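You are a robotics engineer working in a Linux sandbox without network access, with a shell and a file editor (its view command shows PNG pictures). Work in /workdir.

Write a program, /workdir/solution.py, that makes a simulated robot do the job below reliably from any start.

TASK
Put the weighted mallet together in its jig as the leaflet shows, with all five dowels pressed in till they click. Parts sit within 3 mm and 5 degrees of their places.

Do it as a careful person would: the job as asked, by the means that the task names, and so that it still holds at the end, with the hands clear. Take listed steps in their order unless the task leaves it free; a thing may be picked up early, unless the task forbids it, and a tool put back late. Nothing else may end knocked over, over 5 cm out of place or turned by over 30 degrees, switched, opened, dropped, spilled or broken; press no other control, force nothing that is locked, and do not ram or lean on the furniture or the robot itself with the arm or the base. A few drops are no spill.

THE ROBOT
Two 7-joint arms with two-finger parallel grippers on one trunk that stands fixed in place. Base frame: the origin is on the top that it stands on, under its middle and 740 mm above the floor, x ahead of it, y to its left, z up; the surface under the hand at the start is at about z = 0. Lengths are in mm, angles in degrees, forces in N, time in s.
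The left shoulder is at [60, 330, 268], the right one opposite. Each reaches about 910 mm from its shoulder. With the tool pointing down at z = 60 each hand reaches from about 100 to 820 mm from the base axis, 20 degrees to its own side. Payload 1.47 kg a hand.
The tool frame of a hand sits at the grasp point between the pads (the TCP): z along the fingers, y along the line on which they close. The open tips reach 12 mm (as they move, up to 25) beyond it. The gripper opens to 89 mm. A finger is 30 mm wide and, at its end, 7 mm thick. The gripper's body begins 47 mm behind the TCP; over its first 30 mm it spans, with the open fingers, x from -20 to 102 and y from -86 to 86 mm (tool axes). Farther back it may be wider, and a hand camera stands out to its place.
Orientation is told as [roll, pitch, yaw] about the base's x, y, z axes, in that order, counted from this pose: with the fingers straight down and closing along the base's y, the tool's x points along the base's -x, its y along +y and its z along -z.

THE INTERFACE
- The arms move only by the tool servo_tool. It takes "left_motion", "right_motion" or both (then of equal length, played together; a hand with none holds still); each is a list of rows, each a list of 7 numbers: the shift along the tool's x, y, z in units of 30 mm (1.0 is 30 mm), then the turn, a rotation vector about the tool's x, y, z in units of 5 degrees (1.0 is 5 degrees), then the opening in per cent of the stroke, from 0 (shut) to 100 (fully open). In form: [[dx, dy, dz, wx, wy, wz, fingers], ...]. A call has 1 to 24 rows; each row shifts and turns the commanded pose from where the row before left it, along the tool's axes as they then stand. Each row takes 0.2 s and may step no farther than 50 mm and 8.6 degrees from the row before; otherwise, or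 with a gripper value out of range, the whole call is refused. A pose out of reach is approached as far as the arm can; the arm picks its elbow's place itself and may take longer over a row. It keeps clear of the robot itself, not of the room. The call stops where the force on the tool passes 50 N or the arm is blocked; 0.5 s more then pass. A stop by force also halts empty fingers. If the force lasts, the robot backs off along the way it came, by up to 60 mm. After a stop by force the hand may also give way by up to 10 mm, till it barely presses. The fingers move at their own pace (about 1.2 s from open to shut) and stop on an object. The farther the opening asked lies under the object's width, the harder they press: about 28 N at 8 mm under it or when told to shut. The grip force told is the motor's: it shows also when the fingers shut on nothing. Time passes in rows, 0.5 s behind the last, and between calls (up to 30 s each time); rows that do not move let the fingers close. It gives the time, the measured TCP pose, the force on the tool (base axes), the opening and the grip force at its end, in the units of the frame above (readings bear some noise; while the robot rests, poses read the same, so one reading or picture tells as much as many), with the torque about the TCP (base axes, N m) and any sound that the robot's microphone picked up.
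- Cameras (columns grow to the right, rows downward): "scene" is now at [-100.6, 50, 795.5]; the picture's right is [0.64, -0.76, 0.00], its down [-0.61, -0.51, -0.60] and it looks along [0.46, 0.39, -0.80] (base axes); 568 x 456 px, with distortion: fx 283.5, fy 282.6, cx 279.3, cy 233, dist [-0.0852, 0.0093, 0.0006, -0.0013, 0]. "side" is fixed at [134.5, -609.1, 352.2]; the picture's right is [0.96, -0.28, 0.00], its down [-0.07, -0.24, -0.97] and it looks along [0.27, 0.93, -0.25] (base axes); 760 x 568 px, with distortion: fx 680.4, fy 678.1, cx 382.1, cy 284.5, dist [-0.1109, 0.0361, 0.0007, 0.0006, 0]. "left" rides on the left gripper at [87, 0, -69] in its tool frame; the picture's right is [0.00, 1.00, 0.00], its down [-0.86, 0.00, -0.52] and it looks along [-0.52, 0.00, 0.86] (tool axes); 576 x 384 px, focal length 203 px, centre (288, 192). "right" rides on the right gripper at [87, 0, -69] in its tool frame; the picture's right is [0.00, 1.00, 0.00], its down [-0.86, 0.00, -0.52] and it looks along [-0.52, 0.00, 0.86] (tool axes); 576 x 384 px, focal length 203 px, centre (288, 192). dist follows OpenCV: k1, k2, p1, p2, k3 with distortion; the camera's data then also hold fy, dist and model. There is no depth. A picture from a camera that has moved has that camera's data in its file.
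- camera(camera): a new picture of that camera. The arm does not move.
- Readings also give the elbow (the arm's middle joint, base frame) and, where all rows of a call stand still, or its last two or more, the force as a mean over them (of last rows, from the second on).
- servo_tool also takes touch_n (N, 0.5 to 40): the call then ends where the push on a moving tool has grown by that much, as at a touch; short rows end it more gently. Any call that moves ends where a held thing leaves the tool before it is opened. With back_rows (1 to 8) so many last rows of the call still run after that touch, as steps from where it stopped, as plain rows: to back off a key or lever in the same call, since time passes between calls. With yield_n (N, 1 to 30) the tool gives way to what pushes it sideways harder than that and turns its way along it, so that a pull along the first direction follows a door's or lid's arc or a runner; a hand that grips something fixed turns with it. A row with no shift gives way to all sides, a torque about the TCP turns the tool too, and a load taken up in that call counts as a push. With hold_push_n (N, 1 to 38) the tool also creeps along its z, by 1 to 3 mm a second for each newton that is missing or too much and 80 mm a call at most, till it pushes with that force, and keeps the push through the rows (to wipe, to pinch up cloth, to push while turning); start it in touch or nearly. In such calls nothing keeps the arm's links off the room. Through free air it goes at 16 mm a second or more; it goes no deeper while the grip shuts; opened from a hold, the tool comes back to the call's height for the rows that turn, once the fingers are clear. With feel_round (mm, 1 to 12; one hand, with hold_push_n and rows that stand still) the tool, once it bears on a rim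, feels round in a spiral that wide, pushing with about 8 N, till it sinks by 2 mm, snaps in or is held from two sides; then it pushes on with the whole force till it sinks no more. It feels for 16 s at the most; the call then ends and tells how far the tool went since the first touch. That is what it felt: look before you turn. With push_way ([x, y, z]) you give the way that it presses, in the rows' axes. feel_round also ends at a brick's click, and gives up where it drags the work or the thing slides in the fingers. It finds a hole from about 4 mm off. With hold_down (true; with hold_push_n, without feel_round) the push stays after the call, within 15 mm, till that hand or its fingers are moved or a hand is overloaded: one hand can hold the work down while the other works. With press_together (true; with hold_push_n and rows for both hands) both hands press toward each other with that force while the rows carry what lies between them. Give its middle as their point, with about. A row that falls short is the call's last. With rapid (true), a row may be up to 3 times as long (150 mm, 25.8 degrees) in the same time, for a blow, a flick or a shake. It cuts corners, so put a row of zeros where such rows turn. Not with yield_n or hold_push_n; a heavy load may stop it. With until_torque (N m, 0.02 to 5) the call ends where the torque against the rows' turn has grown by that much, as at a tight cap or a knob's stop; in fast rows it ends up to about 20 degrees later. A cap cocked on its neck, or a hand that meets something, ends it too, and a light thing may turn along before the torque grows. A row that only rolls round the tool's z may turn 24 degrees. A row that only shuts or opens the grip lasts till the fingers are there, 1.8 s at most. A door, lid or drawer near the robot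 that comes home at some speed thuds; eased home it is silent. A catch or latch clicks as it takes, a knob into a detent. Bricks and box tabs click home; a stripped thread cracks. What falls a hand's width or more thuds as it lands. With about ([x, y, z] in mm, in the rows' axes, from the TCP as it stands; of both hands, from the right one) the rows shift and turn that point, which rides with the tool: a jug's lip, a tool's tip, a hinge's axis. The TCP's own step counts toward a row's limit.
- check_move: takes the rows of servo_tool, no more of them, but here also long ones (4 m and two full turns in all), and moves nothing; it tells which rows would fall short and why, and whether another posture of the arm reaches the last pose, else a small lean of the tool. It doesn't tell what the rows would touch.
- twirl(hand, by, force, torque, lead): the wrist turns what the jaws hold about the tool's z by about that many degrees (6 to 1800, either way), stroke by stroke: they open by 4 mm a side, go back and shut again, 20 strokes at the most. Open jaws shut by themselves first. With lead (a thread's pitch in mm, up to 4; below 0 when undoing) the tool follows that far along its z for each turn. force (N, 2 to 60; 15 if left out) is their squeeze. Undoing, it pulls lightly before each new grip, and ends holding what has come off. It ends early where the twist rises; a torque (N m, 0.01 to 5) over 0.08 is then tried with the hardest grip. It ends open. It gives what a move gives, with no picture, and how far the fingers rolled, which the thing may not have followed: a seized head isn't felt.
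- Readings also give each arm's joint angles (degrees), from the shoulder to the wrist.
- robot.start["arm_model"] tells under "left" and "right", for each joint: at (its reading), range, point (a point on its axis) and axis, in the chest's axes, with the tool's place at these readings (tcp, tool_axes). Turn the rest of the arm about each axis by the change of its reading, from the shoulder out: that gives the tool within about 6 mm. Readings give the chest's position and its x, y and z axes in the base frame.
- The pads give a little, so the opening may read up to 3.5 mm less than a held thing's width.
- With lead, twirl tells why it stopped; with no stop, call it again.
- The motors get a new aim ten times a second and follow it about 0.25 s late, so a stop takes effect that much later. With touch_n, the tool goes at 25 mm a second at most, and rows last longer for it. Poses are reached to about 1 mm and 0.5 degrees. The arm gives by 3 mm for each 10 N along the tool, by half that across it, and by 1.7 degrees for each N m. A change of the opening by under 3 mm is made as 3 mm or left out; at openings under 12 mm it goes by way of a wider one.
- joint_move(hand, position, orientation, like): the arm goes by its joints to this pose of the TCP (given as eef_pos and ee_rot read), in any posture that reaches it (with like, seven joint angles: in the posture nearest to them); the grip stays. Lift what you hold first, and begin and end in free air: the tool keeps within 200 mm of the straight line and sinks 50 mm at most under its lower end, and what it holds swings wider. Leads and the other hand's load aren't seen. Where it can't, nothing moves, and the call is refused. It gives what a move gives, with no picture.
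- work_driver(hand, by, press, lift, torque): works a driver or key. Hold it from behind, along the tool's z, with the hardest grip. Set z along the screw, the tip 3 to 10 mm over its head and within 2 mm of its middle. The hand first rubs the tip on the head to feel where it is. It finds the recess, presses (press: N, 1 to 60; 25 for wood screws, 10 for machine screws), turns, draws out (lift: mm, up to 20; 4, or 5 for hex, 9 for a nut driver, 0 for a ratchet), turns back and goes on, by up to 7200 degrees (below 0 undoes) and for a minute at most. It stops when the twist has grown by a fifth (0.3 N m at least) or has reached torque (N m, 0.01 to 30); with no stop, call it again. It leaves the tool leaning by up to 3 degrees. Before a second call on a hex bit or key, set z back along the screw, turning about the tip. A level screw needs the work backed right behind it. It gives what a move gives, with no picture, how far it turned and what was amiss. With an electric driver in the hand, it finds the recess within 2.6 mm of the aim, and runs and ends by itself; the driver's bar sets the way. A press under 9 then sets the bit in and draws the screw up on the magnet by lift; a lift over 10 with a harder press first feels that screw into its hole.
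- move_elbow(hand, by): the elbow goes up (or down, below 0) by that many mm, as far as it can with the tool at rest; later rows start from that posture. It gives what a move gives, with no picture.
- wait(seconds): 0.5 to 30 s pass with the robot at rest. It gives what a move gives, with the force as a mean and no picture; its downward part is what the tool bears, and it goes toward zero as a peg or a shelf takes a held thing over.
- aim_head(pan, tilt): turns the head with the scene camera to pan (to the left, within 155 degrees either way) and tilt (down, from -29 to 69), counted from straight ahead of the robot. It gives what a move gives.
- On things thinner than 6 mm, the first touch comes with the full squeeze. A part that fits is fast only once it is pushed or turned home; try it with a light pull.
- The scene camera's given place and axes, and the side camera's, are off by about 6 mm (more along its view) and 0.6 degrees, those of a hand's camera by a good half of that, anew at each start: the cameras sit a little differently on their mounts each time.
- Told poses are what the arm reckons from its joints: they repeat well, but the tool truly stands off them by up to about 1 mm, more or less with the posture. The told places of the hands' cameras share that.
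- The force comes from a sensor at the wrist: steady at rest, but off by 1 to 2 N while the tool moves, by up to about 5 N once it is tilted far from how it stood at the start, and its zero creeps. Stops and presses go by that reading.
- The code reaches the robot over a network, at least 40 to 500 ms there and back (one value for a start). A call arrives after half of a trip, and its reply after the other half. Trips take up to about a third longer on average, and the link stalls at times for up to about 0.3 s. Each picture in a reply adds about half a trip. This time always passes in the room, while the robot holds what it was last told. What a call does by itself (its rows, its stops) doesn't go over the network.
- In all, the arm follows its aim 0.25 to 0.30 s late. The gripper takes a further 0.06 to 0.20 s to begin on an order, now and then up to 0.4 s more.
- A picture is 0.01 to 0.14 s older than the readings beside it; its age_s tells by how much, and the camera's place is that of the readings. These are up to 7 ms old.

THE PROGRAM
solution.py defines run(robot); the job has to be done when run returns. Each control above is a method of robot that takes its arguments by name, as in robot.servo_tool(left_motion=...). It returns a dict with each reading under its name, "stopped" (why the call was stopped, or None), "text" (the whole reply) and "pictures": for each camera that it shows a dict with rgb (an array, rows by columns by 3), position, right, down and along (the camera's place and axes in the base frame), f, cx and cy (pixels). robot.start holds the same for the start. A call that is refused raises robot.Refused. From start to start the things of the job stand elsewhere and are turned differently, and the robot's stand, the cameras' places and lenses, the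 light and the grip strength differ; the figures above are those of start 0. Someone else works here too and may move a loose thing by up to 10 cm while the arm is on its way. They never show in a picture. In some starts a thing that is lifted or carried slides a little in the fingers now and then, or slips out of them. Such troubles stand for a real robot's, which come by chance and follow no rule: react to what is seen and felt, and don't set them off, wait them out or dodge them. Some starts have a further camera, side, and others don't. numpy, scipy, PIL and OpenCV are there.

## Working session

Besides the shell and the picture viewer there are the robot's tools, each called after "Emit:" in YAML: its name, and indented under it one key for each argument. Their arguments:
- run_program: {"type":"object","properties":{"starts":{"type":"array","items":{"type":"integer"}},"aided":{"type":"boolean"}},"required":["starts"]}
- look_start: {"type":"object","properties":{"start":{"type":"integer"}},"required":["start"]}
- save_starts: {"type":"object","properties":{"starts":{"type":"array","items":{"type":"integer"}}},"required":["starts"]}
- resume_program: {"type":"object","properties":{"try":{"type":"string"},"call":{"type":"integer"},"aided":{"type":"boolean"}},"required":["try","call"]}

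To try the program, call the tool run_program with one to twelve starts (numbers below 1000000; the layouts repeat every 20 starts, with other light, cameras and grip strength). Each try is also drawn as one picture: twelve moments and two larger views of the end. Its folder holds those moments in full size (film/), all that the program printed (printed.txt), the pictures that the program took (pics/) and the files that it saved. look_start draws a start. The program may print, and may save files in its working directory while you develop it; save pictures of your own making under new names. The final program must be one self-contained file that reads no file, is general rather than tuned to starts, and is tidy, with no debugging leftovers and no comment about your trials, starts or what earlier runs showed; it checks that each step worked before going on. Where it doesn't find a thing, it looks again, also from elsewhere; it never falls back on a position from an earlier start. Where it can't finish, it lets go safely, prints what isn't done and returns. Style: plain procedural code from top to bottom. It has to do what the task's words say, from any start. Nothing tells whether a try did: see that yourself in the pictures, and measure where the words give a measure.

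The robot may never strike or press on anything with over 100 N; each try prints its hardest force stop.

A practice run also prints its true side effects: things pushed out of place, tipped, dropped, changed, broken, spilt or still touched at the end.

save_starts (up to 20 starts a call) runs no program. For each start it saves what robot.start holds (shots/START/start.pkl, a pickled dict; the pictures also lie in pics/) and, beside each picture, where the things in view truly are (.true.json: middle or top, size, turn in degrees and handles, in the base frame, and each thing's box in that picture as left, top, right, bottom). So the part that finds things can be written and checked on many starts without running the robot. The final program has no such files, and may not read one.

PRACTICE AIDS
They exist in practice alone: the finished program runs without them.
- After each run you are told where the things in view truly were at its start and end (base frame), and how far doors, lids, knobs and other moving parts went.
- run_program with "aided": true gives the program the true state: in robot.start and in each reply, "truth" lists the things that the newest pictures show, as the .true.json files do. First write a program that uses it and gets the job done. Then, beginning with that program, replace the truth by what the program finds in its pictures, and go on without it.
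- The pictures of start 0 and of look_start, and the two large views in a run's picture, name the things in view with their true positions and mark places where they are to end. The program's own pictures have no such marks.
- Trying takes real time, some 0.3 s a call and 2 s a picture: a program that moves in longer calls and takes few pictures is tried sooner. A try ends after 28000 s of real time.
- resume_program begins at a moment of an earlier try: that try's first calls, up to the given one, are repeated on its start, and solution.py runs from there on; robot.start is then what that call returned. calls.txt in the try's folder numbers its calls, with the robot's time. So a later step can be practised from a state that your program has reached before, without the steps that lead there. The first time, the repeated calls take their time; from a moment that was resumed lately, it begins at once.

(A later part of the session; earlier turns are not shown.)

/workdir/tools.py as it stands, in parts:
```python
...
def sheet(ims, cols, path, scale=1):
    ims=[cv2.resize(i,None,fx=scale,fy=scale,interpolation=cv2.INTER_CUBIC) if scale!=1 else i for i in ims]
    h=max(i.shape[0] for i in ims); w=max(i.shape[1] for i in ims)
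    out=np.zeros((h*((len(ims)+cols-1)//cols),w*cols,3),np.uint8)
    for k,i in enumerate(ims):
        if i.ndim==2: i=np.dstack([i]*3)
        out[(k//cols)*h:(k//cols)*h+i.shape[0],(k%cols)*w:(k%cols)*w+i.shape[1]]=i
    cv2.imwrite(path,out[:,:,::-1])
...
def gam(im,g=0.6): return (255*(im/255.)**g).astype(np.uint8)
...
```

Emit:
run_program:
  starts: [4010,4011,4012,4013,4014,4015,4016,4017,4018,4019]

```text
start 4010: the program ran to its end; ended at 1118 s after 576 calls; force stops 0; side effects: none; picture: runs/049_start4010/film.png
truly, at the start (base frame, mm): marked cheek middle [179.0, 460.0, 9.0], turned 136.0 degrees; mallet handle middle [337.0, 290.0, 11.0], turned -96.0 degrees; red cheek middle [422.0, 415.0, 9.0], turned 172.0 degrees; core block middle [177.0, 19.0, 11.0], turned -156.0 degrees; brass weight middle [255.0, -14.0, 11.0], turned -154.0 degrees; core block middle [399.0, -130.0, 11.0], turned -163.0 degrees; brass weight middle [334.0, 52.0, 11.0], turned 176.0 degrees; dowel middle [308.0, 12.0, 31.0], turned -90.0 degrees; dowel middle [344.0, -32.0, 31.0], turned -90.0 degrees; dowel middle [380.0, 12.0, 31.0], turned -90.0 degrees; dowel middle [416.0, -32.0, 31.0], turned -90.0 degrees; dowel middle [452.0, 12.0, 31.0], turned -90.0 degrees; leaflet middle [658.0, 231.0, 133.0], turned -86.0 degrees; vice screw middle [376.0, -251.0, 18.0], turned -89.0 degrees
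truly, at the end (base frame, mm): marked cheek middle [466.0, 151.0, 17.0], turned -90.0 degrees; mallet handle middle [372.0, 151.0, 37.0], turned 90.0 degrees; red cheek middle [466.0, 151.0, 57.0], turned -90.0 degrees; core block middle [466.0, 192.0, 37.0], turned -90.0 degrees; brass weight middle [466.0, 192.0, 37.0], turned -150.0 degrees; core block middle [466.0, 109.0, 37.0], turned -91.0 degrees; brass weight middle [466.0, 109.0, 37.0], turned -97.0 degrees; dowel middle [446.0, 192.0, 39.0], turned -85.0 degrees; dowel middle [446.0, 110.0, 38.0], turned -82.0 degrees; dowel middle [466.0, 151.0, 39.0], turned -85.0 degrees; dowel middle [485.0, 192.0, 39.0], turned -88.0 degrees; dowel middle [485.0, 110.0, 38.0], turned -86.0 degrees; leaflet middle [658.0, 231.0, 133.0], turned -86.0 degrees; vice screw middle [376.0, -386.0, 18.0], turned -88.0 degrees; vice screw middle [376.0, -321.0, 18.0], turned -91.0 degrees; vice screw middle [376.0, -251.0, 18.0], turned -89.0 degrees
Trying again, as the handle slipped out of the fingers.
Trying again, as the handle slipped out of the fingers.
The mallet is put together.

start 4011: the program ran to its end; ended at 838 s after 499 calls; force stops 0; side effects: none; picture: runs/049_start4011/film.png
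truly, at the start (base frame, mm): marked cheek middle [175.0, 608.0, 9.0], turned 135.0 degrees; mallet handle middle [393.0, 511.0, 11.0], turned -102.0 degrees; red cheek middle [446.0, 664.0, 9.0], turned 130.0 degrees; core block middle [186.0, 236.0, 11.0], turned 16.0 degrees; brass weight middle [433.0, 96.0, 11.0], turned 23.0 degrees; core block middle [571.0, 101.0, 11.0], turned 58.0 degrees; brass weight middle [270.0, 237.0, 11.0], turned -111.0 degrees; dowel middle [308.0, 212.0, 31.0], turned -90.0 degrees; dowel middle [344.0, 168.0, 31.0], turned -90.0 degrees; dowel middle [380.0, 212.0, 31.0], turned -90.0 degrees; dowel middle [416.0, 168.0, 31.0], turned -90.0 degrees; dowel middle [452.0, 212.0, 31.0], turned -90.0 degrees; vice screw middle [376.0, -51.0, 18.0], turned -89.0 degrees; vice screw middle [376.0, -121.0, 18.0], turned -91.0 degrees; vice screw middle [376.0, -186.0, 18.0], turned -88.0 degrees; leaflet middle [664.0, 427.0, 133.0], turned -86.0 degrees
truly, at the end (base frame, mm): marked cheek middle [466.0, 351.0, 17.0], turned -90.0 degrees; mallet handle middle [372.0, 351.0, 37.0], turned -90.0 degrees; red cheek middle [466.0, 351.0, 57.0], turned -90.0 degrees; core block middle [466.0, 392.0, 37.0], turned 90.0 degrees; brass weight middle [465.0, 310.0, 37.0], turned 24.0 degrees; core block middle [466.0, 310.0, 37.0], turned 90.0 degrees; brass weight middle [466.0, 392.0, 37.0], turned -109.0 degrees; dowel middle [446.0, 392.0, 39.0], turned -88.0 degrees; dowel middle [446.0, 310.0, 39.0], turned -88.0 degrees; dowel middle [466.0, 351.0, 39.0], turned -87.0 degrees; dowel middle [485.0, 392.0, 39.0], turned -91.0 degrees; dowel middle [485.0, 310.0, 39.0], turned -88.0 degrees; leaflet middle [664.0, 427.0, 133.0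], turned -86.0 degrees; padauk socket knob middle [365.0, -532.0, 17.0], turned -68.0 degrees; vice screw middle [376.0, -186.0, 18.0], turned -88.0 degrees; walnut socket knob middle [365.0, -668.0, 17.0], turned -79.0 degrees
Trying again, as the fingers did not close on the block.
The mallet is put together.

start 4012: the program ran to its end; ended at 1260 s after 667 calls; force stops 0; side effects: none; picture: runs/049_start4012/film.png
truly, at the start (base frame, mm): marked cheek middle [240.0, 547.0, 9.0], turned -49.0 degrees; mallet handle middle [298.0, 385.0, 11.0], turned -84.0 degrees; red cheek middle [441.0, 514.0, 9.0], turned -94.0 degrees; core block middle [385.0, -67.0, 11.0], turned 37.0 degrees; brass weight middle [479.0, 33.0, 11.0], turned -133.0 degrees; core block middle [509.0, -72.0, 11.0], turned -50.0 degrees; brass weight middle [252.0, -37.0, 11.0], turned 69.0 degrees; dowel middle [308.0, 112.0, 31.0], turned -90.0 degrees; dowel middle [344.0, 68.0, 31.0], turned -90.0 degrees; dowel middle [380.0, 112.0, 31.0], turned -90.0 degrees; dowel middle [416.0, 68.0, 31.0], turned -90.0 degrees; dowel middle [452.0, 112.0, 31.0], turned -90.0 degrees; leaflet middle [662.0, 257.0, 133.0], turned -94.0 degrees; vice screw middle [376.0, -151.0, 18.0], turned -89.0 degrees; vice screw middle [376.0, -221.0, 18.0], turned -91.0 degrees; vice screw middle [376.0, -286.0, 18.0], turned -88.0 degrees
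truly, at the end (base frame, mm): marked cheek middle [465.0, 251.0, 17.0], turned 90.0 degrees; mallet handle middle [370.0, 250.0, 37.0], turned 90.0 degrees; red cheek middle [466.0, 251.0, 57.0], turned -90.0 degrees; core block middle [465.0, 292.0, 37.0], turned 90.0 degrees; brass weight middle [465.0, 210.0, 37.0], turned -75.0 degrees; core block middle [465.0, 210.0, 37.0], turned 90.0 degrees; brass weight middle [465.0, 292.0, 37.0], turned 72.0 degrees; dowel middle [445.0, 292.0, 39.0], turned -87.0 degrees; dowel middle [446.0, 210.0, 39.0], turned -84.0 degrees; dowel middle [465.0, 251.0, 39.0], turned -79.0 degrees; dowel middle [484.0, 292.0, 39.0], turned -89.0 degrees; dowel middle [485.0, 210.0, 39.0], turned -99.0 degrees; leaflet middle [662.0, 257.0, 133.0], turned -94.0 degrees; vice screw middle [376.0, -286.0, 18.0], turned -88.0 degrees; vice screw middle [376.0, -221.0, 18.0], turned -91.0 degrees; padauk socket knob middle [365.0, -632.0, 17.0], turned -68.0 degrees
Trying again, as the handle slipped out of the fingers.
Trying again, as the handle is not to be seen in its place.
Trying again, as the hand was stopped on its way up.
Trying again, as there is no way to take hold of the handle.
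Trying again, as the fingers did not close on the weight.
The mallet is put together.

start 4013: the program ran to its end; ended at 786 s after 491 calls; force stops 0; side effects: none; picture: runs/049_start4013/film.png
truly, at the start (base frame, mm): marked cheek middle [248.0, 364.0, 9.0], turned -82.0 degrees; mallet handle middle [306.0, 241.0, 11.0], turned -89.0 degrees; red cheek middle [463.0, 385.0, 9.0], turned -163.0 degrees; core block middle [132.0, -4.0, 11.0], turned -144.0 degrees; brass weight middle [512.0, -186.0, 11.0], turned 65.0 degrees; core block middle [417.0, -209.0, 11.0], turned 116.0 degrees; brass weight middle [166.0, -256.0, 11.0], turned 8.0 degrees; dowel middle [258.0, -38.0, 31.0], turned -90.0 degrees; dowel middle [294.0, -82.0, 31.0], turned -90.0 degrees; dowel middle [330.0, -38.0, 31.0], turned -90.0 degrees; dowel middle [366.0, -82.0, 31.0], turned -90.0 degrees; dowel middle [402.0, -38.0, 31.0], turned -90.0 degrees; leaflet middle [615.0, 81.0, 133.0], turned -90.0 degrees; vice screw middle [326.0, -301.0, 18.0], turned -89.0 degrees; vice screw middle [326.0, -371.0, 18.0], turned -91.0 degrees; vice screw middle [326.0, -436.0, 18.0], turned -88.0 degrees
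truly, at the end (base frame, mm): marked cheek middle [415.0, 101.0, 17.0], turned 90.0 degrees; mallet handle middle [321.0, 100.0, 37.0], turned -90.0 degrees; red cheek middle [415.0, 101.0, 57.0], turned -90.0 degrees; core block middle [415.0, 142.0, 37.0], turned -90.0 degrees; brass weight middle [414.0, 60.0, 37.0], turned 63.0 degrees; core block middle [415.0, 60.0, 37.0], turned -90.0 degrees; brass weight middle [415.0, 141.0, 37.0], turned -31.0 degrees; dowel middle [396.0, 142.0, 39.0], turned -85.0 degrees; dowel middle [395.0, 60.0, 38.0], turned -90.0 degrees; dowel middle [415.0, 100.0, 39.0], turned -90.0 degrees; dowel middle [435.0, 142.0, 38.0], turned -84.0 degrees; dowel middle [434.0, 60.0, 38.0], turned -86.0 degrees; leaflet middle [615.0, 81.0, 133.0], turned -90.0 degrees; vice screw middle [326.0, -436.0, 18.0], turned -88.0 degrees; vice screw middle [326.0, -371.0, 18.0], turned -91.0 degrees; vice screw middle [326.0, -301.0, 18.0], turned -89.0 degrees
The mallet is put together.

start 4014: the program ran to its end; ended at 760 s after 488 calls; force stops 0; side effects: none; picture: runs/049_start4014/film.png
truly, at the start (base frame, mm): marked cheek middle [176.0, 264.0, 9.0], turned -105.0 degrees; mallet handle middle [459.0, 423.0, 11.0], turned -168.0 degrees; red cheek middle [282.0, 452.0, 9.0], turned 130.0 degrees; core block middle [177.0, -146.0, 11.0], turned 55.0 degrees; brass weight middle [525.0, -129.0, 11.0], turned 6.0 degrees; core block middle [524.0, 49.0, 11.0], turned -111.0 degrees; brass weight middle [183.0, 31.0, 11.0], turned -138.0 degrees; dowel middle [308.0, 62.0, 31.0], turned -90.0 degrees; dowel middle [344.0, 18.0, 31.0], turned -90.0 degrees; dowel middle [380.0, 62.0, 31.0],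 turned -90.0 degrees; dowel middle [416.0, 18.0, 31.0], turned -90.0 degrees; dowel middle [452.0, 62.0, 31.0], turned -90.0 degrees; leaflet middle [678.0, 189.0, 133.0], turned -89.0 degrees; vice screw middle [376.0, -201.0, 18.0], turned -89.0 degrees; vice screw middle [376.0, -271.0, 18.0], turned -91.0 degrees; vice screw middle [376.0, -336.0, 18.0], turned -88.0 degrees
truly, at the end (base frame, mm): marked cheek middle [465.0, 200.0, 17.0], turned -90.0 degrees; mallet handle middle [371.0, 201.0, 37.0], turned -90.0 degrees; red cheek middle [465.0, 200.0, 57.0], turned -90.0 degrees; core block middle [465.0, 241.0, 37.0], turned 90.0 degrees; brass weight middle [466.0, 159.0, 37.0], turned 15.0 degrees; core block middle [466.0, 159.0, 37.0], turned -89.0 degrees; brass weight middle [465.0, 241.0, 37.0], turned -140.0 degrees; dowel middle [445.0, 241.0, 39.0], turned -85.0 degrees; dowel middle [446.0, 160.0, 39.0], turned -88.0 degrees; dowel middle [465.0, 201.0, 38.0], turned -82.0 degrees; dowel middle [484.0, 242.0, 38.0], turned -84.0 degrees; dowel middle [485.0, 160.0, 38.0], turned -82.0 degrees; leaflet middle [678.0, 189.0, 133.0], turned -89.0 degrees; vice screw middle [376.0, -336.0, 18.0], turned -88.0 degrees; vice screw middle [376.0, -271.0, 18.0], turned -91.0 degrees; vice screw middle [376.0, -201.0, 18.0], turned -89.0 degrees
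The mallet is put together.

start 4015: the program ran to its end; ended at 806 s after 486 calls; force stops 0; side effects: none; picture: runs/049_start4015/film.png
truly, at the start (base frame, mm): marked cheek middle [234.0, 378.0, 9.0], turned 179.0 degrees; mallet handle middle [310.0, 248.0, 11.0], turned -89.0 degrees; red cheek middle [387.0, 368.0, 9.0], turned 82.0 degrees; core block middle [285.0, -201.0, 11.0], turned -9.0 degrees; brass weight middle [179.0, -200.0, 11.0], turned -156.0 degrees; core block middle [398.0, -153.0, 11.0], turned 124.0 degrees; brass weight middle [149.0, -103.0, 11.0], turned -163.0 degrees; dowel middle [258.0, -38.0, 31.0], turned -90.0 degrees; dowel middle [294.0, -82.0, 31.0], turned -90.0 degrees; dowel middle [330.0, -38.0, 31.0], turned -90.0 degrees; dowel middle [366.0, -82.0, 31.0], turned -90.0 degrees; dowel middle [402.0, -38.0, 31.0], turned -90.0 degrees; leaflet middle [619.0, 117.0, 133.0], turned -89.0 degrees; vice screw middle [326.0, -301.0, 18.0], turned -89.0 degrees; vice screw middle [326.0, -371.0, 18.0], turned -91.0 degrees
truly, at the end (base frame, mm): marked cheek middle [415.0, 100.0, 17.0], turned -90.0 degrees; mallet handle middle [321.0, 100.0, 37.0], turned -90.0 degrees; red cheek middle [415.0, 99.0, 57.0], turned 90.0 degrees; core block middle [415.0, 141.0, 37.0], turned 89.0 degrees; brass weight middle [415.0, 60.0, 37.0], turned -143.0 degrees; core block middle [415.0, 59.0, 37.0], turned -91.0 degrees; brass weight middle [415.0, 140.0, 37.0], turned -172.0 degrees; dowel middle [396.0, 141.0, 39.0], turned -91.0 degrees; dowel middle [396.0, 59.0, 38.0], turned -84.0 degrees; dowel middle [415.0, 100.0, 39.0], turned -78.0 degrees; dowel middle [435.0, 141.0, 39.0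], turned -84.0 degrees; dowel middle [435.0, 59.0, 39.0], turned -86.0 degrees; leaflet middle [619.0, 117.0, 133.0], turned -89.0 degrees; vice screw middle [326.0, -436.0, 18.0], turned -88.0 degrees; vice screw middle [326.0, -371.0, 18.0], turned -91.0 degrees; vice screw middle [326.0, -301.0, 18.0], turned -89.0 degrees
Trying again, as the fingers did not get down to the marked cheek.
The mallet is put together.

start 4016: the program ran to its end; ended at 726 s after 465 calls; force stops 0; side effects: none; picture: runs/049_start4016/film.png
truly, at the start (base frame, mm): marked cheek middle [215.0, 410.0, 9.0], turned -17.0 degrees; mallet handle middle [422.0, 311.0, 11.0], turned -96.0 degrees; red cheek middle [424.0, 424.0, 9.0], turned 85.0 degrees; core block middle [151.0, -7.0, 11.0], turned -90.0 degrees; brass weight middle [257.0, -38.0, 11.0], turned -91.0 degrees; core block middle [189.0, -235.0, 11.0], turned 49.0 degrees; brass weight middle [435.0, -130.0, 11.0], turned 142.0 degrees; dowel middle [308.0, 12.0, 31.0], turned -90.0 degrees; dowel middle [344.0, -32.0, 31.0], turned -90.0 degrees; dowel middle [380.0, 12.0, 31.0], turned -90.0 degrees; dowel middle [416.0, -32.0, 31.0], turned -90.0 degrees; dowel middle [452.0, 12.0, 31.0], turned -90.0 degrees; leaflet middle [673.0, 87.0, 133.0], turned -88.0 degrees; vice screw middle [376.0, -251.0, 18.0], turned -89.0 degrees; vice screw middle [376.0, -321.0, 18.0], turned -91.0 degrees
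truly, at the end (base frame, mm): marked cheek middle [465.0, 150.0, 17.0], turned 90.0 degrees; mallet handle middle [371.0, 150.0, 37.0], turned -90.0 degrees; red cheek middle [465.0, 150.0, 57.0], turned 91.0 degrees; core block middle [465.0, 192.0, 37.0], turned -90.0 degrees; brass weight middle [466.0, 192.0, 37.0], turned -92.0 degrees; core block middle [465.0, 110.0, 37.0], turned 90.0 degrees; brass weight middle [465.0, 110.0, 37.0], turned 148.0 degrees; dowel middle [446.0, 191.0, 39.0], turned -83.0 degrees; dowel middle [446.0, 109.0, 39.0], turned -88.0 degrees; dowel middle [465.0, 151.0, 38.0], turned -79.0 degrees; dowel middle [485.0, 192.0, 38.0], turned -84.0 degrees; dowel middle [485.0, 110.0, 38.0], turned -86.0 degrees; leaflet middle [673.0, 87.0, 133.0], turned -88.0 degrees; vice screw middle [376.0, -386.0, 18.0], turned -88.0 degrees; vice screw middle [376.0, -321.0, 18.0], turned -91.0 degrees; vice screw middle [376.0, -251.0, 18.0], turned -89.0 degrees
The mallet is put together.

start 4017: the program ran to its end; ended at 852 s after 507 calls; force stops 0; side effects: none; picture: runs/049_start4017/film.png
truly, at the start (base frame, mm): marked cheek middle [255.0, 324.0, 9.0], turned -14.0 degrees; mallet handle middle [371.0, 225.0, 11.0], turned -91.0 degrees; red cheek middle [398.0, 391.0, 9.0], turned -94.0 degrees; core block middle [187.0, -119.0, 11.0], turned -16.0 degrees; brass weight middle [440.0, -164.0, 11.0], turned -64.0 degrees; core block middle [567.0, -138.0, 11.0], turned 83.0 degrees; brass weight middle [123.0, -19.0, 11.0], turned 51.0 degrees; dowel middle [308.0, -38.0, 31.0], turned -90.0 degrees; dowel middle [344.0, -82.0, 31.0], turned -90.0 degrees; dowel middle [380.0, -38.0,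 31.0], turned -90.0 degrees; dowel middle [416.0, -82.0, 31.0], turned -90.0 degrees; dowel middle [452.0, -38.0, 31.0], turned -90.0 degrees; leaflet middle [672.0, 131.0, 133.0], turned -90.0 degrees; vice screw middle [376.0, -301.0, 18.0], turned -89.0 degrees; vice screw middle [376.0, -371.0, 18.0], turned -91.0 degrees; vice screw middle [376.0, -436.0, 18.0], turned -88.0 degrees
truly, at the end (base frame, mm): marked cheek middle [465.0, 100.0, 17.0], turned 90.0 degrees; mallet handle middle [371.0, 101.0, 37.0], turned -90.0 degrees; red cheek middle [465.0, 99.0, 57.0], turned -90.0 degrees; core block middle [465.0, 141.0, 37.0], turned 90.0 degrees; brass weight middle [465.0, 58.0, 37.0], turned -60.0 degrees; core block middle [465.0, 58.0, 37.0], turned 90.0 degrees; brass weight middle [466.0, 140.0, 37.0], turned 60.0 degrees; dowel middle [446.0, 141.0, 39.0], turned -83.0 degrees; dowel middle [445.0, 59.0, 39.0], turned -81.0 degrees; dowel middle [465.0, 100.0, 38.0], turned -80.0 degrees; dowel middle [485.0, 141.0, 39.0], turned -84.0 degrees; dowel middle [484.0, 59.0, 38.0], turned -84.0 degrees; leaflet middle [672.0, 131.0, 133.0], turned -90.0 degrees; vice screw middle [376.0, -436.0, 18.0], turned -88.0 degrees; vice screw middle [376.0, -371.0, 18.0], turned -91.0 degrees; vice screw middle [376.0, -301.0, 18.0], turned -89.0 degrees
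Trying again, as the dowel slipped out of the fingers.
Trying again, as the fingers did not close on the red cheek.
The mallet is put together.

start 4018: the program ran to its end; ended at 820 s after 482 calls; force stops 0; side effects: none; picture: runs/049_start4018/film.png
truly, at the start (base frame, mm): marked cheek middle [153.0, 143.0, 9.0], turned -102.0 degrees; mallet handle middle [377.0, 252.0, 11.0], turned -95.0 degrees; red cheek middle [450.0, 376.0, 9.0], turned -107.0 degrees; core block middle [155.0, -202.0, 11.0], turned -126.0 degrees; brass weight middle [210.0, -118.0, 11.0], turned -37.0 degrees; core block middle [457.0, -201.0, 11.0], turned 72.0 degrees; brass weight middle [632.0, -208.0, 11.0], turned -33.0 degrees; dowel middle [308.0, -38.0, 31.0], turned -90.0 degrees; dowel middle [344.0, -82.0, 31.0], turned -90.0 degrees; dowel middle [380.0, -38.0, 31.0], turned -90.0 degrees; dowel middle [416.0, -82.0, 31.0], turned -90.0 degrees; dowel middle [452.0, -38.0, 31.0], turned -90.0 degrees; vice screw middle [376.0, -371.0, 18.0], turned -91.0 degrees; vice screw middle [376.0, -301.0, 18.0], turned -89.0 degrees; vice screw middle [376.0, -436.0, 18.0], turned -88.0 degrees; leaflet middle [674.0, -610.0, 133.0], turned -90.0 degrees
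truly, at the end (base frame, mm): marked cheek middle [466.0, 99.0, 17.0], turned -90.0 degrees; mallet handle middle [371.0, 99.0, 37.0], turned -90.0 degrees; red cheek middle [465.0, 99.0, 57.0], turned 90.0 degrees; core block middle [466.0, 140.0, 37.0], turned -90.0 degrees; brass weight middle [466.0, 141.0, 37.0], turned -32.0 degrees; core block middle [466.0, 58.0, 37.0], turned 90.0 degrees; brass weight middle [467.0, 58.0, 37.0], turned -36.0 degrees; dowel middle [446.0, 140.0, 39.0], turned -91.0 degrees; dowel middle [446.0, 58.0, 38.0], turned -87.0 degrees; dowel middle [466.0, 99.0, 39.0], turned -90.0 degrees; dowel middle [485.0, 140.0, 38.0], turned -85.0 degrees; dowel middle [485.0, 58.0, 40.0], turned -88.0 degrees; leaflet middle [659.0, 133.0, 133.0], turned -96.0 degrees; vice screw middle [376.0, -436.0, 18.0], turned -88.0 degrees; vice screw middle [376.0, -371.0, 18.0], turned -91.0 degrees; vice screw middle [376.0, -301.0, 18.0], turned -89.0 degrees
The mallet is put together.

start 4019: the program ran to its end; ended at 731 s after 474 calls; force stops 0; side effects: none; picture: runs/049_start4019/film.png
truly, at the start (base frame, mm): marked cheek middle [170.0, 458.0, 9.0], turned 110.0 degrees; mallet handle middle [368.0, 358.0, 11.0], turned -97.0 degrees; red cheek middle [461.0, 496.0, 9.0], turned -26.0 degrees; core block middle [277.0, -48.0, 11.0], turned 85.0 degrees; brass weight middle [282.0, -134.0, 11.0], turned -51.0 degrees; core block middle [237.0, 33.0, 11.0], turned 178.0 degrees; brass weight middle [473.0, -82.0, 11.0], turned 125.0 degrees; dowel middle [308.0, 62.0, 31.0], turned -90.0 degrees; dowel middle [344.0, 18.0, 31.0], turned -90.0 degrees; dowel middle [380.0, 62.0, 31.0], turned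 -90.0 degrees; dowel middle [416.0, 18.0, 31.0], turned -90.0 degrees; dowel middle [452.0, 62.0, 31.0], turned -90.0 degrees; vice screw middle [376.0, -201.0, 18.0], turned -89.0 degrees; vice screw middle [376.0, -271.0, 18.0], turned -91.0 degrees; leaflet middle [647.0, 145.0, 133.0], turned -97.0 degrees; vice screw middle [376.0, -336.0, 18.0], turned -88.0 degrees
truly, at the end (base frame, mm): marked cheek middle [465.0, 201.0, 17.0], turned -90.0 degrees; mallet handle middle [371.0, 200.0, 37.0], turned -89.0 degrees; red cheek middle [466.0, 201.0, 57.0], turned 90.0 degrees; core block middle [465.0, 160.0, 37.0], turned 90.0 degrees; brass weight middle [465.0, 242.0, 37.0], turned -59.0 degrees; core block middle [466.0, 242.0, 37.0], turned -90.0 degrees; brass weight middle [465.0, 160.0, 37.0], turned 121.0 degrees; dowel middle [446.0, 242.0, 38.0], turned -83.0 degrees; dowel middle [446.0, 160.0, 39.0], turned -89.0 degrees; dowel middle [465.0, 201.0, 39.0], turned -90.0 degrees; dowel middle [485.0, 242.0, 39.0], turned -90.0 degrees; dowel middle [485.0, 160.0, 38.0], turned -84.0 degrees; leaflet middle [647.0, 145.0, 133.0], turned -97.0 degrees; vice screw middle [376.0, -336.0, 18.0], turned -88.0 degrees; vice screw middle [376.0, -271.0, 18.0], turned -91.0 degrees; vice screw middle [376.0, -201.0, 18.0], turned -89.0 degrees
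The mallet is put together.
```

View /workdir/runs/049_start4012/film.png

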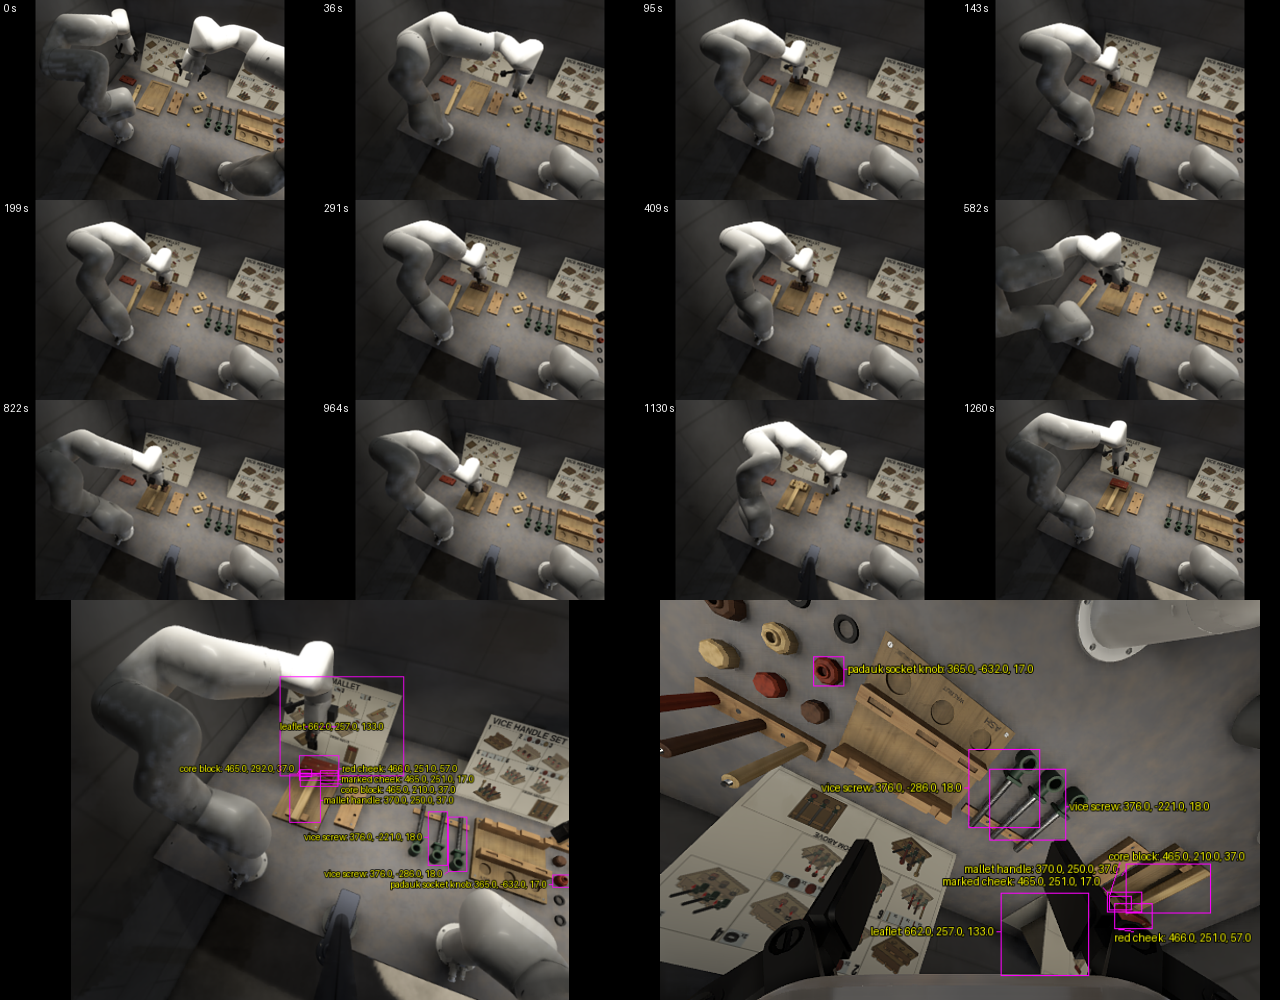

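```bash
cd /workdir && cat tools.py | head -40; for s in 4010 4012; do echo == $s; cat runs/049_start$s/printed.txt; grep camera runs/049_start$s/calls.txt | awk '{printf "%s(%ds) ", $1, $2}'; echo; ls runs/049_start$s/pics | grep png | tr '\n' ' ' | cut -c1-1500; echo; done
```

```text
import pickle, numpy as np, cv2
def load(p): return pickle.load(open(p,'rb'))
def sheet(ims, cols, path, scale=1):
    ims=[cv2.resize(i,None,fx=scale,fy=scale,interpolation=cv2.INTER_CUBIC) if scale!=1 else i for i in ims]
    h=max(i.shape[0] for i in ims); w=max(i.shape[1] for i in ims)
    out=np.zeros((h*((len(ims)+cols-1)//cols),w*cols,3),np.uint8)
    for k,i in enumerate(ims):
        if i.ndim==2: i=np.dstack([i]*3)
        out[(k//cols)*h:(k//cols)*h+i.shape[0],(k%cols)*w:(k%cols)*w+i.shape[1]]=i
    cv2.imwrite(path,out[:,:,::-1])
def project(pic,P):
    d=P-np.array(pic['position']);z=d@np.array(pic['along'])
    z=np.where(z>1,z,np.nan)
    x=d@np.array(pic['right'])/z;y=d@np.array(pic['down'])/z
    if 'dist' in pic:
        k1,k2,p1,p2,k3=pic['dist'];r2=x*x+y*y;k=1+k1*r2+k2*r2*r2+k3*r2**3
        x,y=x*k+2*p1*x*y+p2*(r2+2*x*x),y*k+p1*(r2+2*y*y)+2*p2*x*y
    return np.stack([pic['f']*x+pic['cx'],pic.get('fy',pic['f'])*y+pic['cy']],-1)
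def ortho(pic,x0,x1,y0,y1,z,res):
    xs=np.arange(x1,x0,-res);ys=np.arange(y1,y0,-res)
    X,Y=np.meshgrid(xs,ys,indexing='ij')
    uv=np.nan_to_num(project(pic,np.dstack([X,Y,np.full_like(X,z,dtype=float)])),nan=-10).astype(np.float32)
    return cv2.remap(pic['rgb'],uv[...,0],uv[...,1],cv2.INTER_CUBIC)
def gam(im,g=0.6): return (255*(im/255.)**g).astype(np.uint8)
def gridded(pic,x0,x1,y0,y1,z,res,step=20,g=0.7):
    im=gam(ortho(pic,x0,x1,y0,y1,z,res),g).copy()
    for x in range(int(np.ceil(x0/step))*step,int(x1),step):
        r=int(round((x1-x)/res));cv2.line(im,(0,r),(14,r),(0,0,255),1);cv2.putText(im,str(x),(16,r+4),0,0.4,(0,0,255))
    for y in range(int(np.ceil(y0/step))*step,int(y1),step):
        c=int(round((y1-y)/res));cv2.line(im,(c,0),(c,14),(0,0,255),1);cv2.putText(im,str(y),(c-12,26),0,0.4,(0,0,255))
    return im
== 4010
Trying again, as the handle slipped out of the fingers.
Trying again, as the handle slipped out of the fingers.
The mallet is put together.
7(15s) 10(19s) 13(23s) 17(35s) 20(39s) 23(42s) 27(49s) 31(54s) 37(90s) 57(133s) 65(148s) 68(153s) 77(164s) 80(168s) 88(182s) 91(187s) 94(190s) 122(235s) 125(240s) 133(254s) 136(259s) 139(262s) 167(306s) 170(310s) 178(323s) 181(329s) 184(332s) 212(374s) 215(378s) 223(392s) 226(398s) 229(401s) 232(404s) 261(446s) 264(450s) 272(463s) 275(468s) 303(515s) 307(521s) 316(538s) 319(542s) 322(546s) 326(581s) 329(585s) 332(589s) 335(613s) 344(630s) 347(634s) 350(637s) 354(673s) 357(677s) 360(681s) 363(714s) 381(773s) 384(777s) 387(780s) 391(816s) 394(820s) 397(824s) 400(847s) 409(863s) 412(866s) 415(869s) 418(872s) 428(889s) 432(898s) 440(912s) 443(916s) 446(919s) 459(939s) 463(945s) 471(959s) 474(962s) 485(979s) 488(983s) 496(997s) 499(1002s) 502(1005s) 505(1009s) 514(1020s) 528(1041s) 532(1048s) 540(1062s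) 543(1067s) 551(1078s) 554(1082s) 563(1099s) 566(1102s) 575(1116s) 
000_left.png 000_right.png 000_scene.png 000_side.png 009_left.png 013_left.png 017_left.png 022_left.png 026_left.png 029_left.png 034_left.png 039_left.png 047_left.png 073_left.png 083_left.png 086_left.png 096_left.png 100_left.png 109_left.png 113_left.png 116_left.png 147_left.png 150_left.png 159_left.png 162_left.png 166_left.png 196_left.png 199_left.png 208_left.png 211_left.png 215_left.png 245_left.png 248_left.png 257_left.png 260_left.png 263_left.png 266_left.png 297_left.png 300_left.png 309_left.png 312_left.png 342_left.png 346_left.png 355_left.png 359_left.png 362_left.png 367_left.png 370_left.png 373_left.png 377_left.png 386_left.png 389_left.png 392_left.png 397_left.png 400_left.png 403_left.png 407_left.png 426_left.png 429_left.png 432_left.png 437_left.png 440_left.png 443_left.png 446_left.png 456_left.png 459_left.png 462_left.png 465_left.png 475_left.png 479_left.png 488_left.png 491_left.png 494_left.png 507_left.png 511_left.png 520_left.png 523_left.png 534_left.png 537_left.png 545_left.png 549_left.png 552_left.png 555_left.png 564_left.png 578_left.png 582_left.png 591_left.png 594_left.png 602_left.png 605_left.png 614_left.png 617_left.png 627_left.png 

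== 4012
Trying again, as the handle slipped out of the fingers.
Trying again, as the handle is not to be seen in its place.
Trying again, as the hand was stopped on its way up.
Trying again, as there is no way to take hold of the handle.
Trying again, as the fingers did not close on the weight.
The mallet is put together.
7(14s) 10(19s) 13(23s) 17(35s) 20(37s) 23(41s) 27(48s) 31(53s) 35(80s) 44(96s) 47(101s) 56(112s) 59(116s) 67(130s) 70(135s) 73(138s) 102(178s) 105(182s) 113(195s) 116(200s) 119(203s) 145(245s) 148(249s) 156(263s) 159(267s) 187(300s) 190(304s) 198(318s) 201(323s) 204(326s) 234(361s) 237(365s) 245(378s) 248(384s) 251(386s) 254(389s) 278(431s) 282(436s) 291(452s) 294(456s) 297(459s) 301(495s) 304(499s) 307(502s) 311(525s) 314(529s) 317(533s) 322(558s) 325(561s) 328(564s) 332(570s) 336(574s) 340(579s) 344(584s) 348(619s) 351(622s) 354(626s) 358(649s) 361(652s) 364(656s) 367(673s) 375(686s) 378(690s) 396(734s) 399(739s) 402(743s) 405(746s) 409(782s) 412(786s) 415(790s) 418(823s) 437(886s) 440(890s) 443(894s) 447(917s) 450(920s) 453(924s) 456(939s) 464(953s) 467(956s) 478(973s) 482(978s) 490(990s) 493(993s) 496(996s) 499(999s) 509(1015s) 513(1022s) 522(1039s) 525(1042s) 536(1059s) 539(1063s) 547(1078s) 550(1082s) 553(1085s) 556(1088s) 565(1100s) 587(1126s) 590(1131s) 600(1147s) 603(1151s) 612(1168s) 615(1172s) 624(1183s) 640(1206s) 643(1210s) 651(1223s) 654(1226s) 666(1257s) 
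000_left.png 000_right.png 000_scene.png 000_side.png 009_left.png 013_left.png 017_left.png 022_left.png 026_left.png 029_left.png 034_left.png 039_left.png 044_left.png 056_left.png 060_left.png 070_left.png 074_left.png 083_left.png 087_left.png 090_left.png 124_left.png 127_left.png 136_left.png 140_left.png 143_left.png 171_left.png 175_left.png 184_left.png 187_left.png 217_left.png 220_left.png 229_left.png 232_left.png 236_left.png 268_left.png 271_left.png 279_left.png 283_left.png 286_left.png 289_left.png 315_left.png 319_left.png 328_left.png 332_left.png 335_left.png 340_left.png 343_left.png 346_left.png 351_left.png 354_left.png 357_left.png 363_left.png 366_left.png 369_left.png 373_left.png 377_left.png 381_left.png 386_left.png 391_left.png 394_left.png 397_left.png 402_left.png 405_left.png 408_left.png 411_left.png 420_left.png 423_left.png 442_left.png 445_left.png 448_left.png 451_left.png 456_left.png 459_left.png 462_left.png 466_left.png 486_left.png 489_left.png 492_left.png 497_left.png 500_left.png 503_left.png 506_left.png 514_left.png 517_left.png 529_left.png 533_left.png 541_left.png 544_left.png 547_left.png 550_left.png 561_left.png 565_left.png 574_left.png 577_left.png 588_left.png 591_left.png 600_left.png 603_left.png 606_left.png 609_left.png 618_left.png 640_left.png 644_left.png 654_left.png 657_left.png 666_left.png 669_left.png 678_left.png 695_left.png 698_left.png 706_left.png 709_left.png 722_left.png 
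```

```bash
cd /workdir && cat > t_v.py <<'EOF'
import sys, numpy as np, cv2
from PIL import Image
from tools import sheet, gam
run=sys.argv[1]; out=sys.argv[2]; ims=[]
for n in sys.argv[3:]:
    im=gam(np.array(Image.open(f'runs/{run}/pics/{int(n):03d}_left.png').convert('RGB')),0.8).copy(); cv2.putText(im,n,(5,18),0,0.6,(255,255,0),2); ims.append(im)
sheet(ims,3,out)
EOF
python t_v.py 049_start4012 v/a.png 319 328 335 411 420 423 442 448 451; python t_v.py 049_start4012 v/b.png 456 462 466 486 492 506 514 517 529;  sed -n 376,440p runs/049_start4012/calls.txt | tr '\n' ';'
```

```text
376 689.0 s servo_tool;377 690.2 s wait;378 690.3 s camera;379 692.2 s servo_tool;380 695.6 s servo_tool;381 700.5 s servo_tool;382 701.6 s servo_tool;383 718.9 s servo_tool;384 720.0 s servo_tool;385 720.9 s servo_tool;386 722.5 s servo_tool;387 723.4 s servo_tool;388 724.6 s servo_tool;389 726.2 s servo_tool;390 727.5 s servo_tool;391 729.5 s servo_tool;392 730.3 s servo_tool;393 732.0 s servo_tool;394 733.6 s servo_tool;395 734.8 s wait;396 734.9 s camera;397 738.1 s joint_move;398 739.2 s wait;399 739.3 s camera;400 741.8 s joint_move;401 742.9 s wait;402 743.1 s camera;403 745.5 s joint_move;404 746.6 s wait;405 746.8 s camera;406 779.0 s joint_move;407 781.3 s joint_move;408 782.4 s wait;409 782.6 s camera;410 785.2 s joint_move;411 786.3 s wait;412 786.4 s camera;413 788.9 s joint_move;414 790.0 s wait;415 790.2 s camera;416 822.4 s joint_move;417 823.5 s wait;418 823.7 s camera;419 855.4 s servo_tool;420 856.3 s servo_tool;421 859.3 s servo_tool;422 861.3 s servo_tool;423 862.6 s servo_tool;424 865.6 s joint_move;425 867.5 s joint_move;426 868.7 s servo_tool;427 871.8 s servo_tool;428 873.0 s servo_tool;429 874.7 s servo_tool;430 875.7 s servo_tool;431 877.2 s servo_tool;432 878.8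 s servo_tool;433 881.2 s servo_tool;434 883.5 s joint_move;435 885.5 s joint_move;436 886.7 s wait;437 886.8 s camera;438 889.3 s joint_move;439 890.4 s wait;440 890.6 s camera;
```

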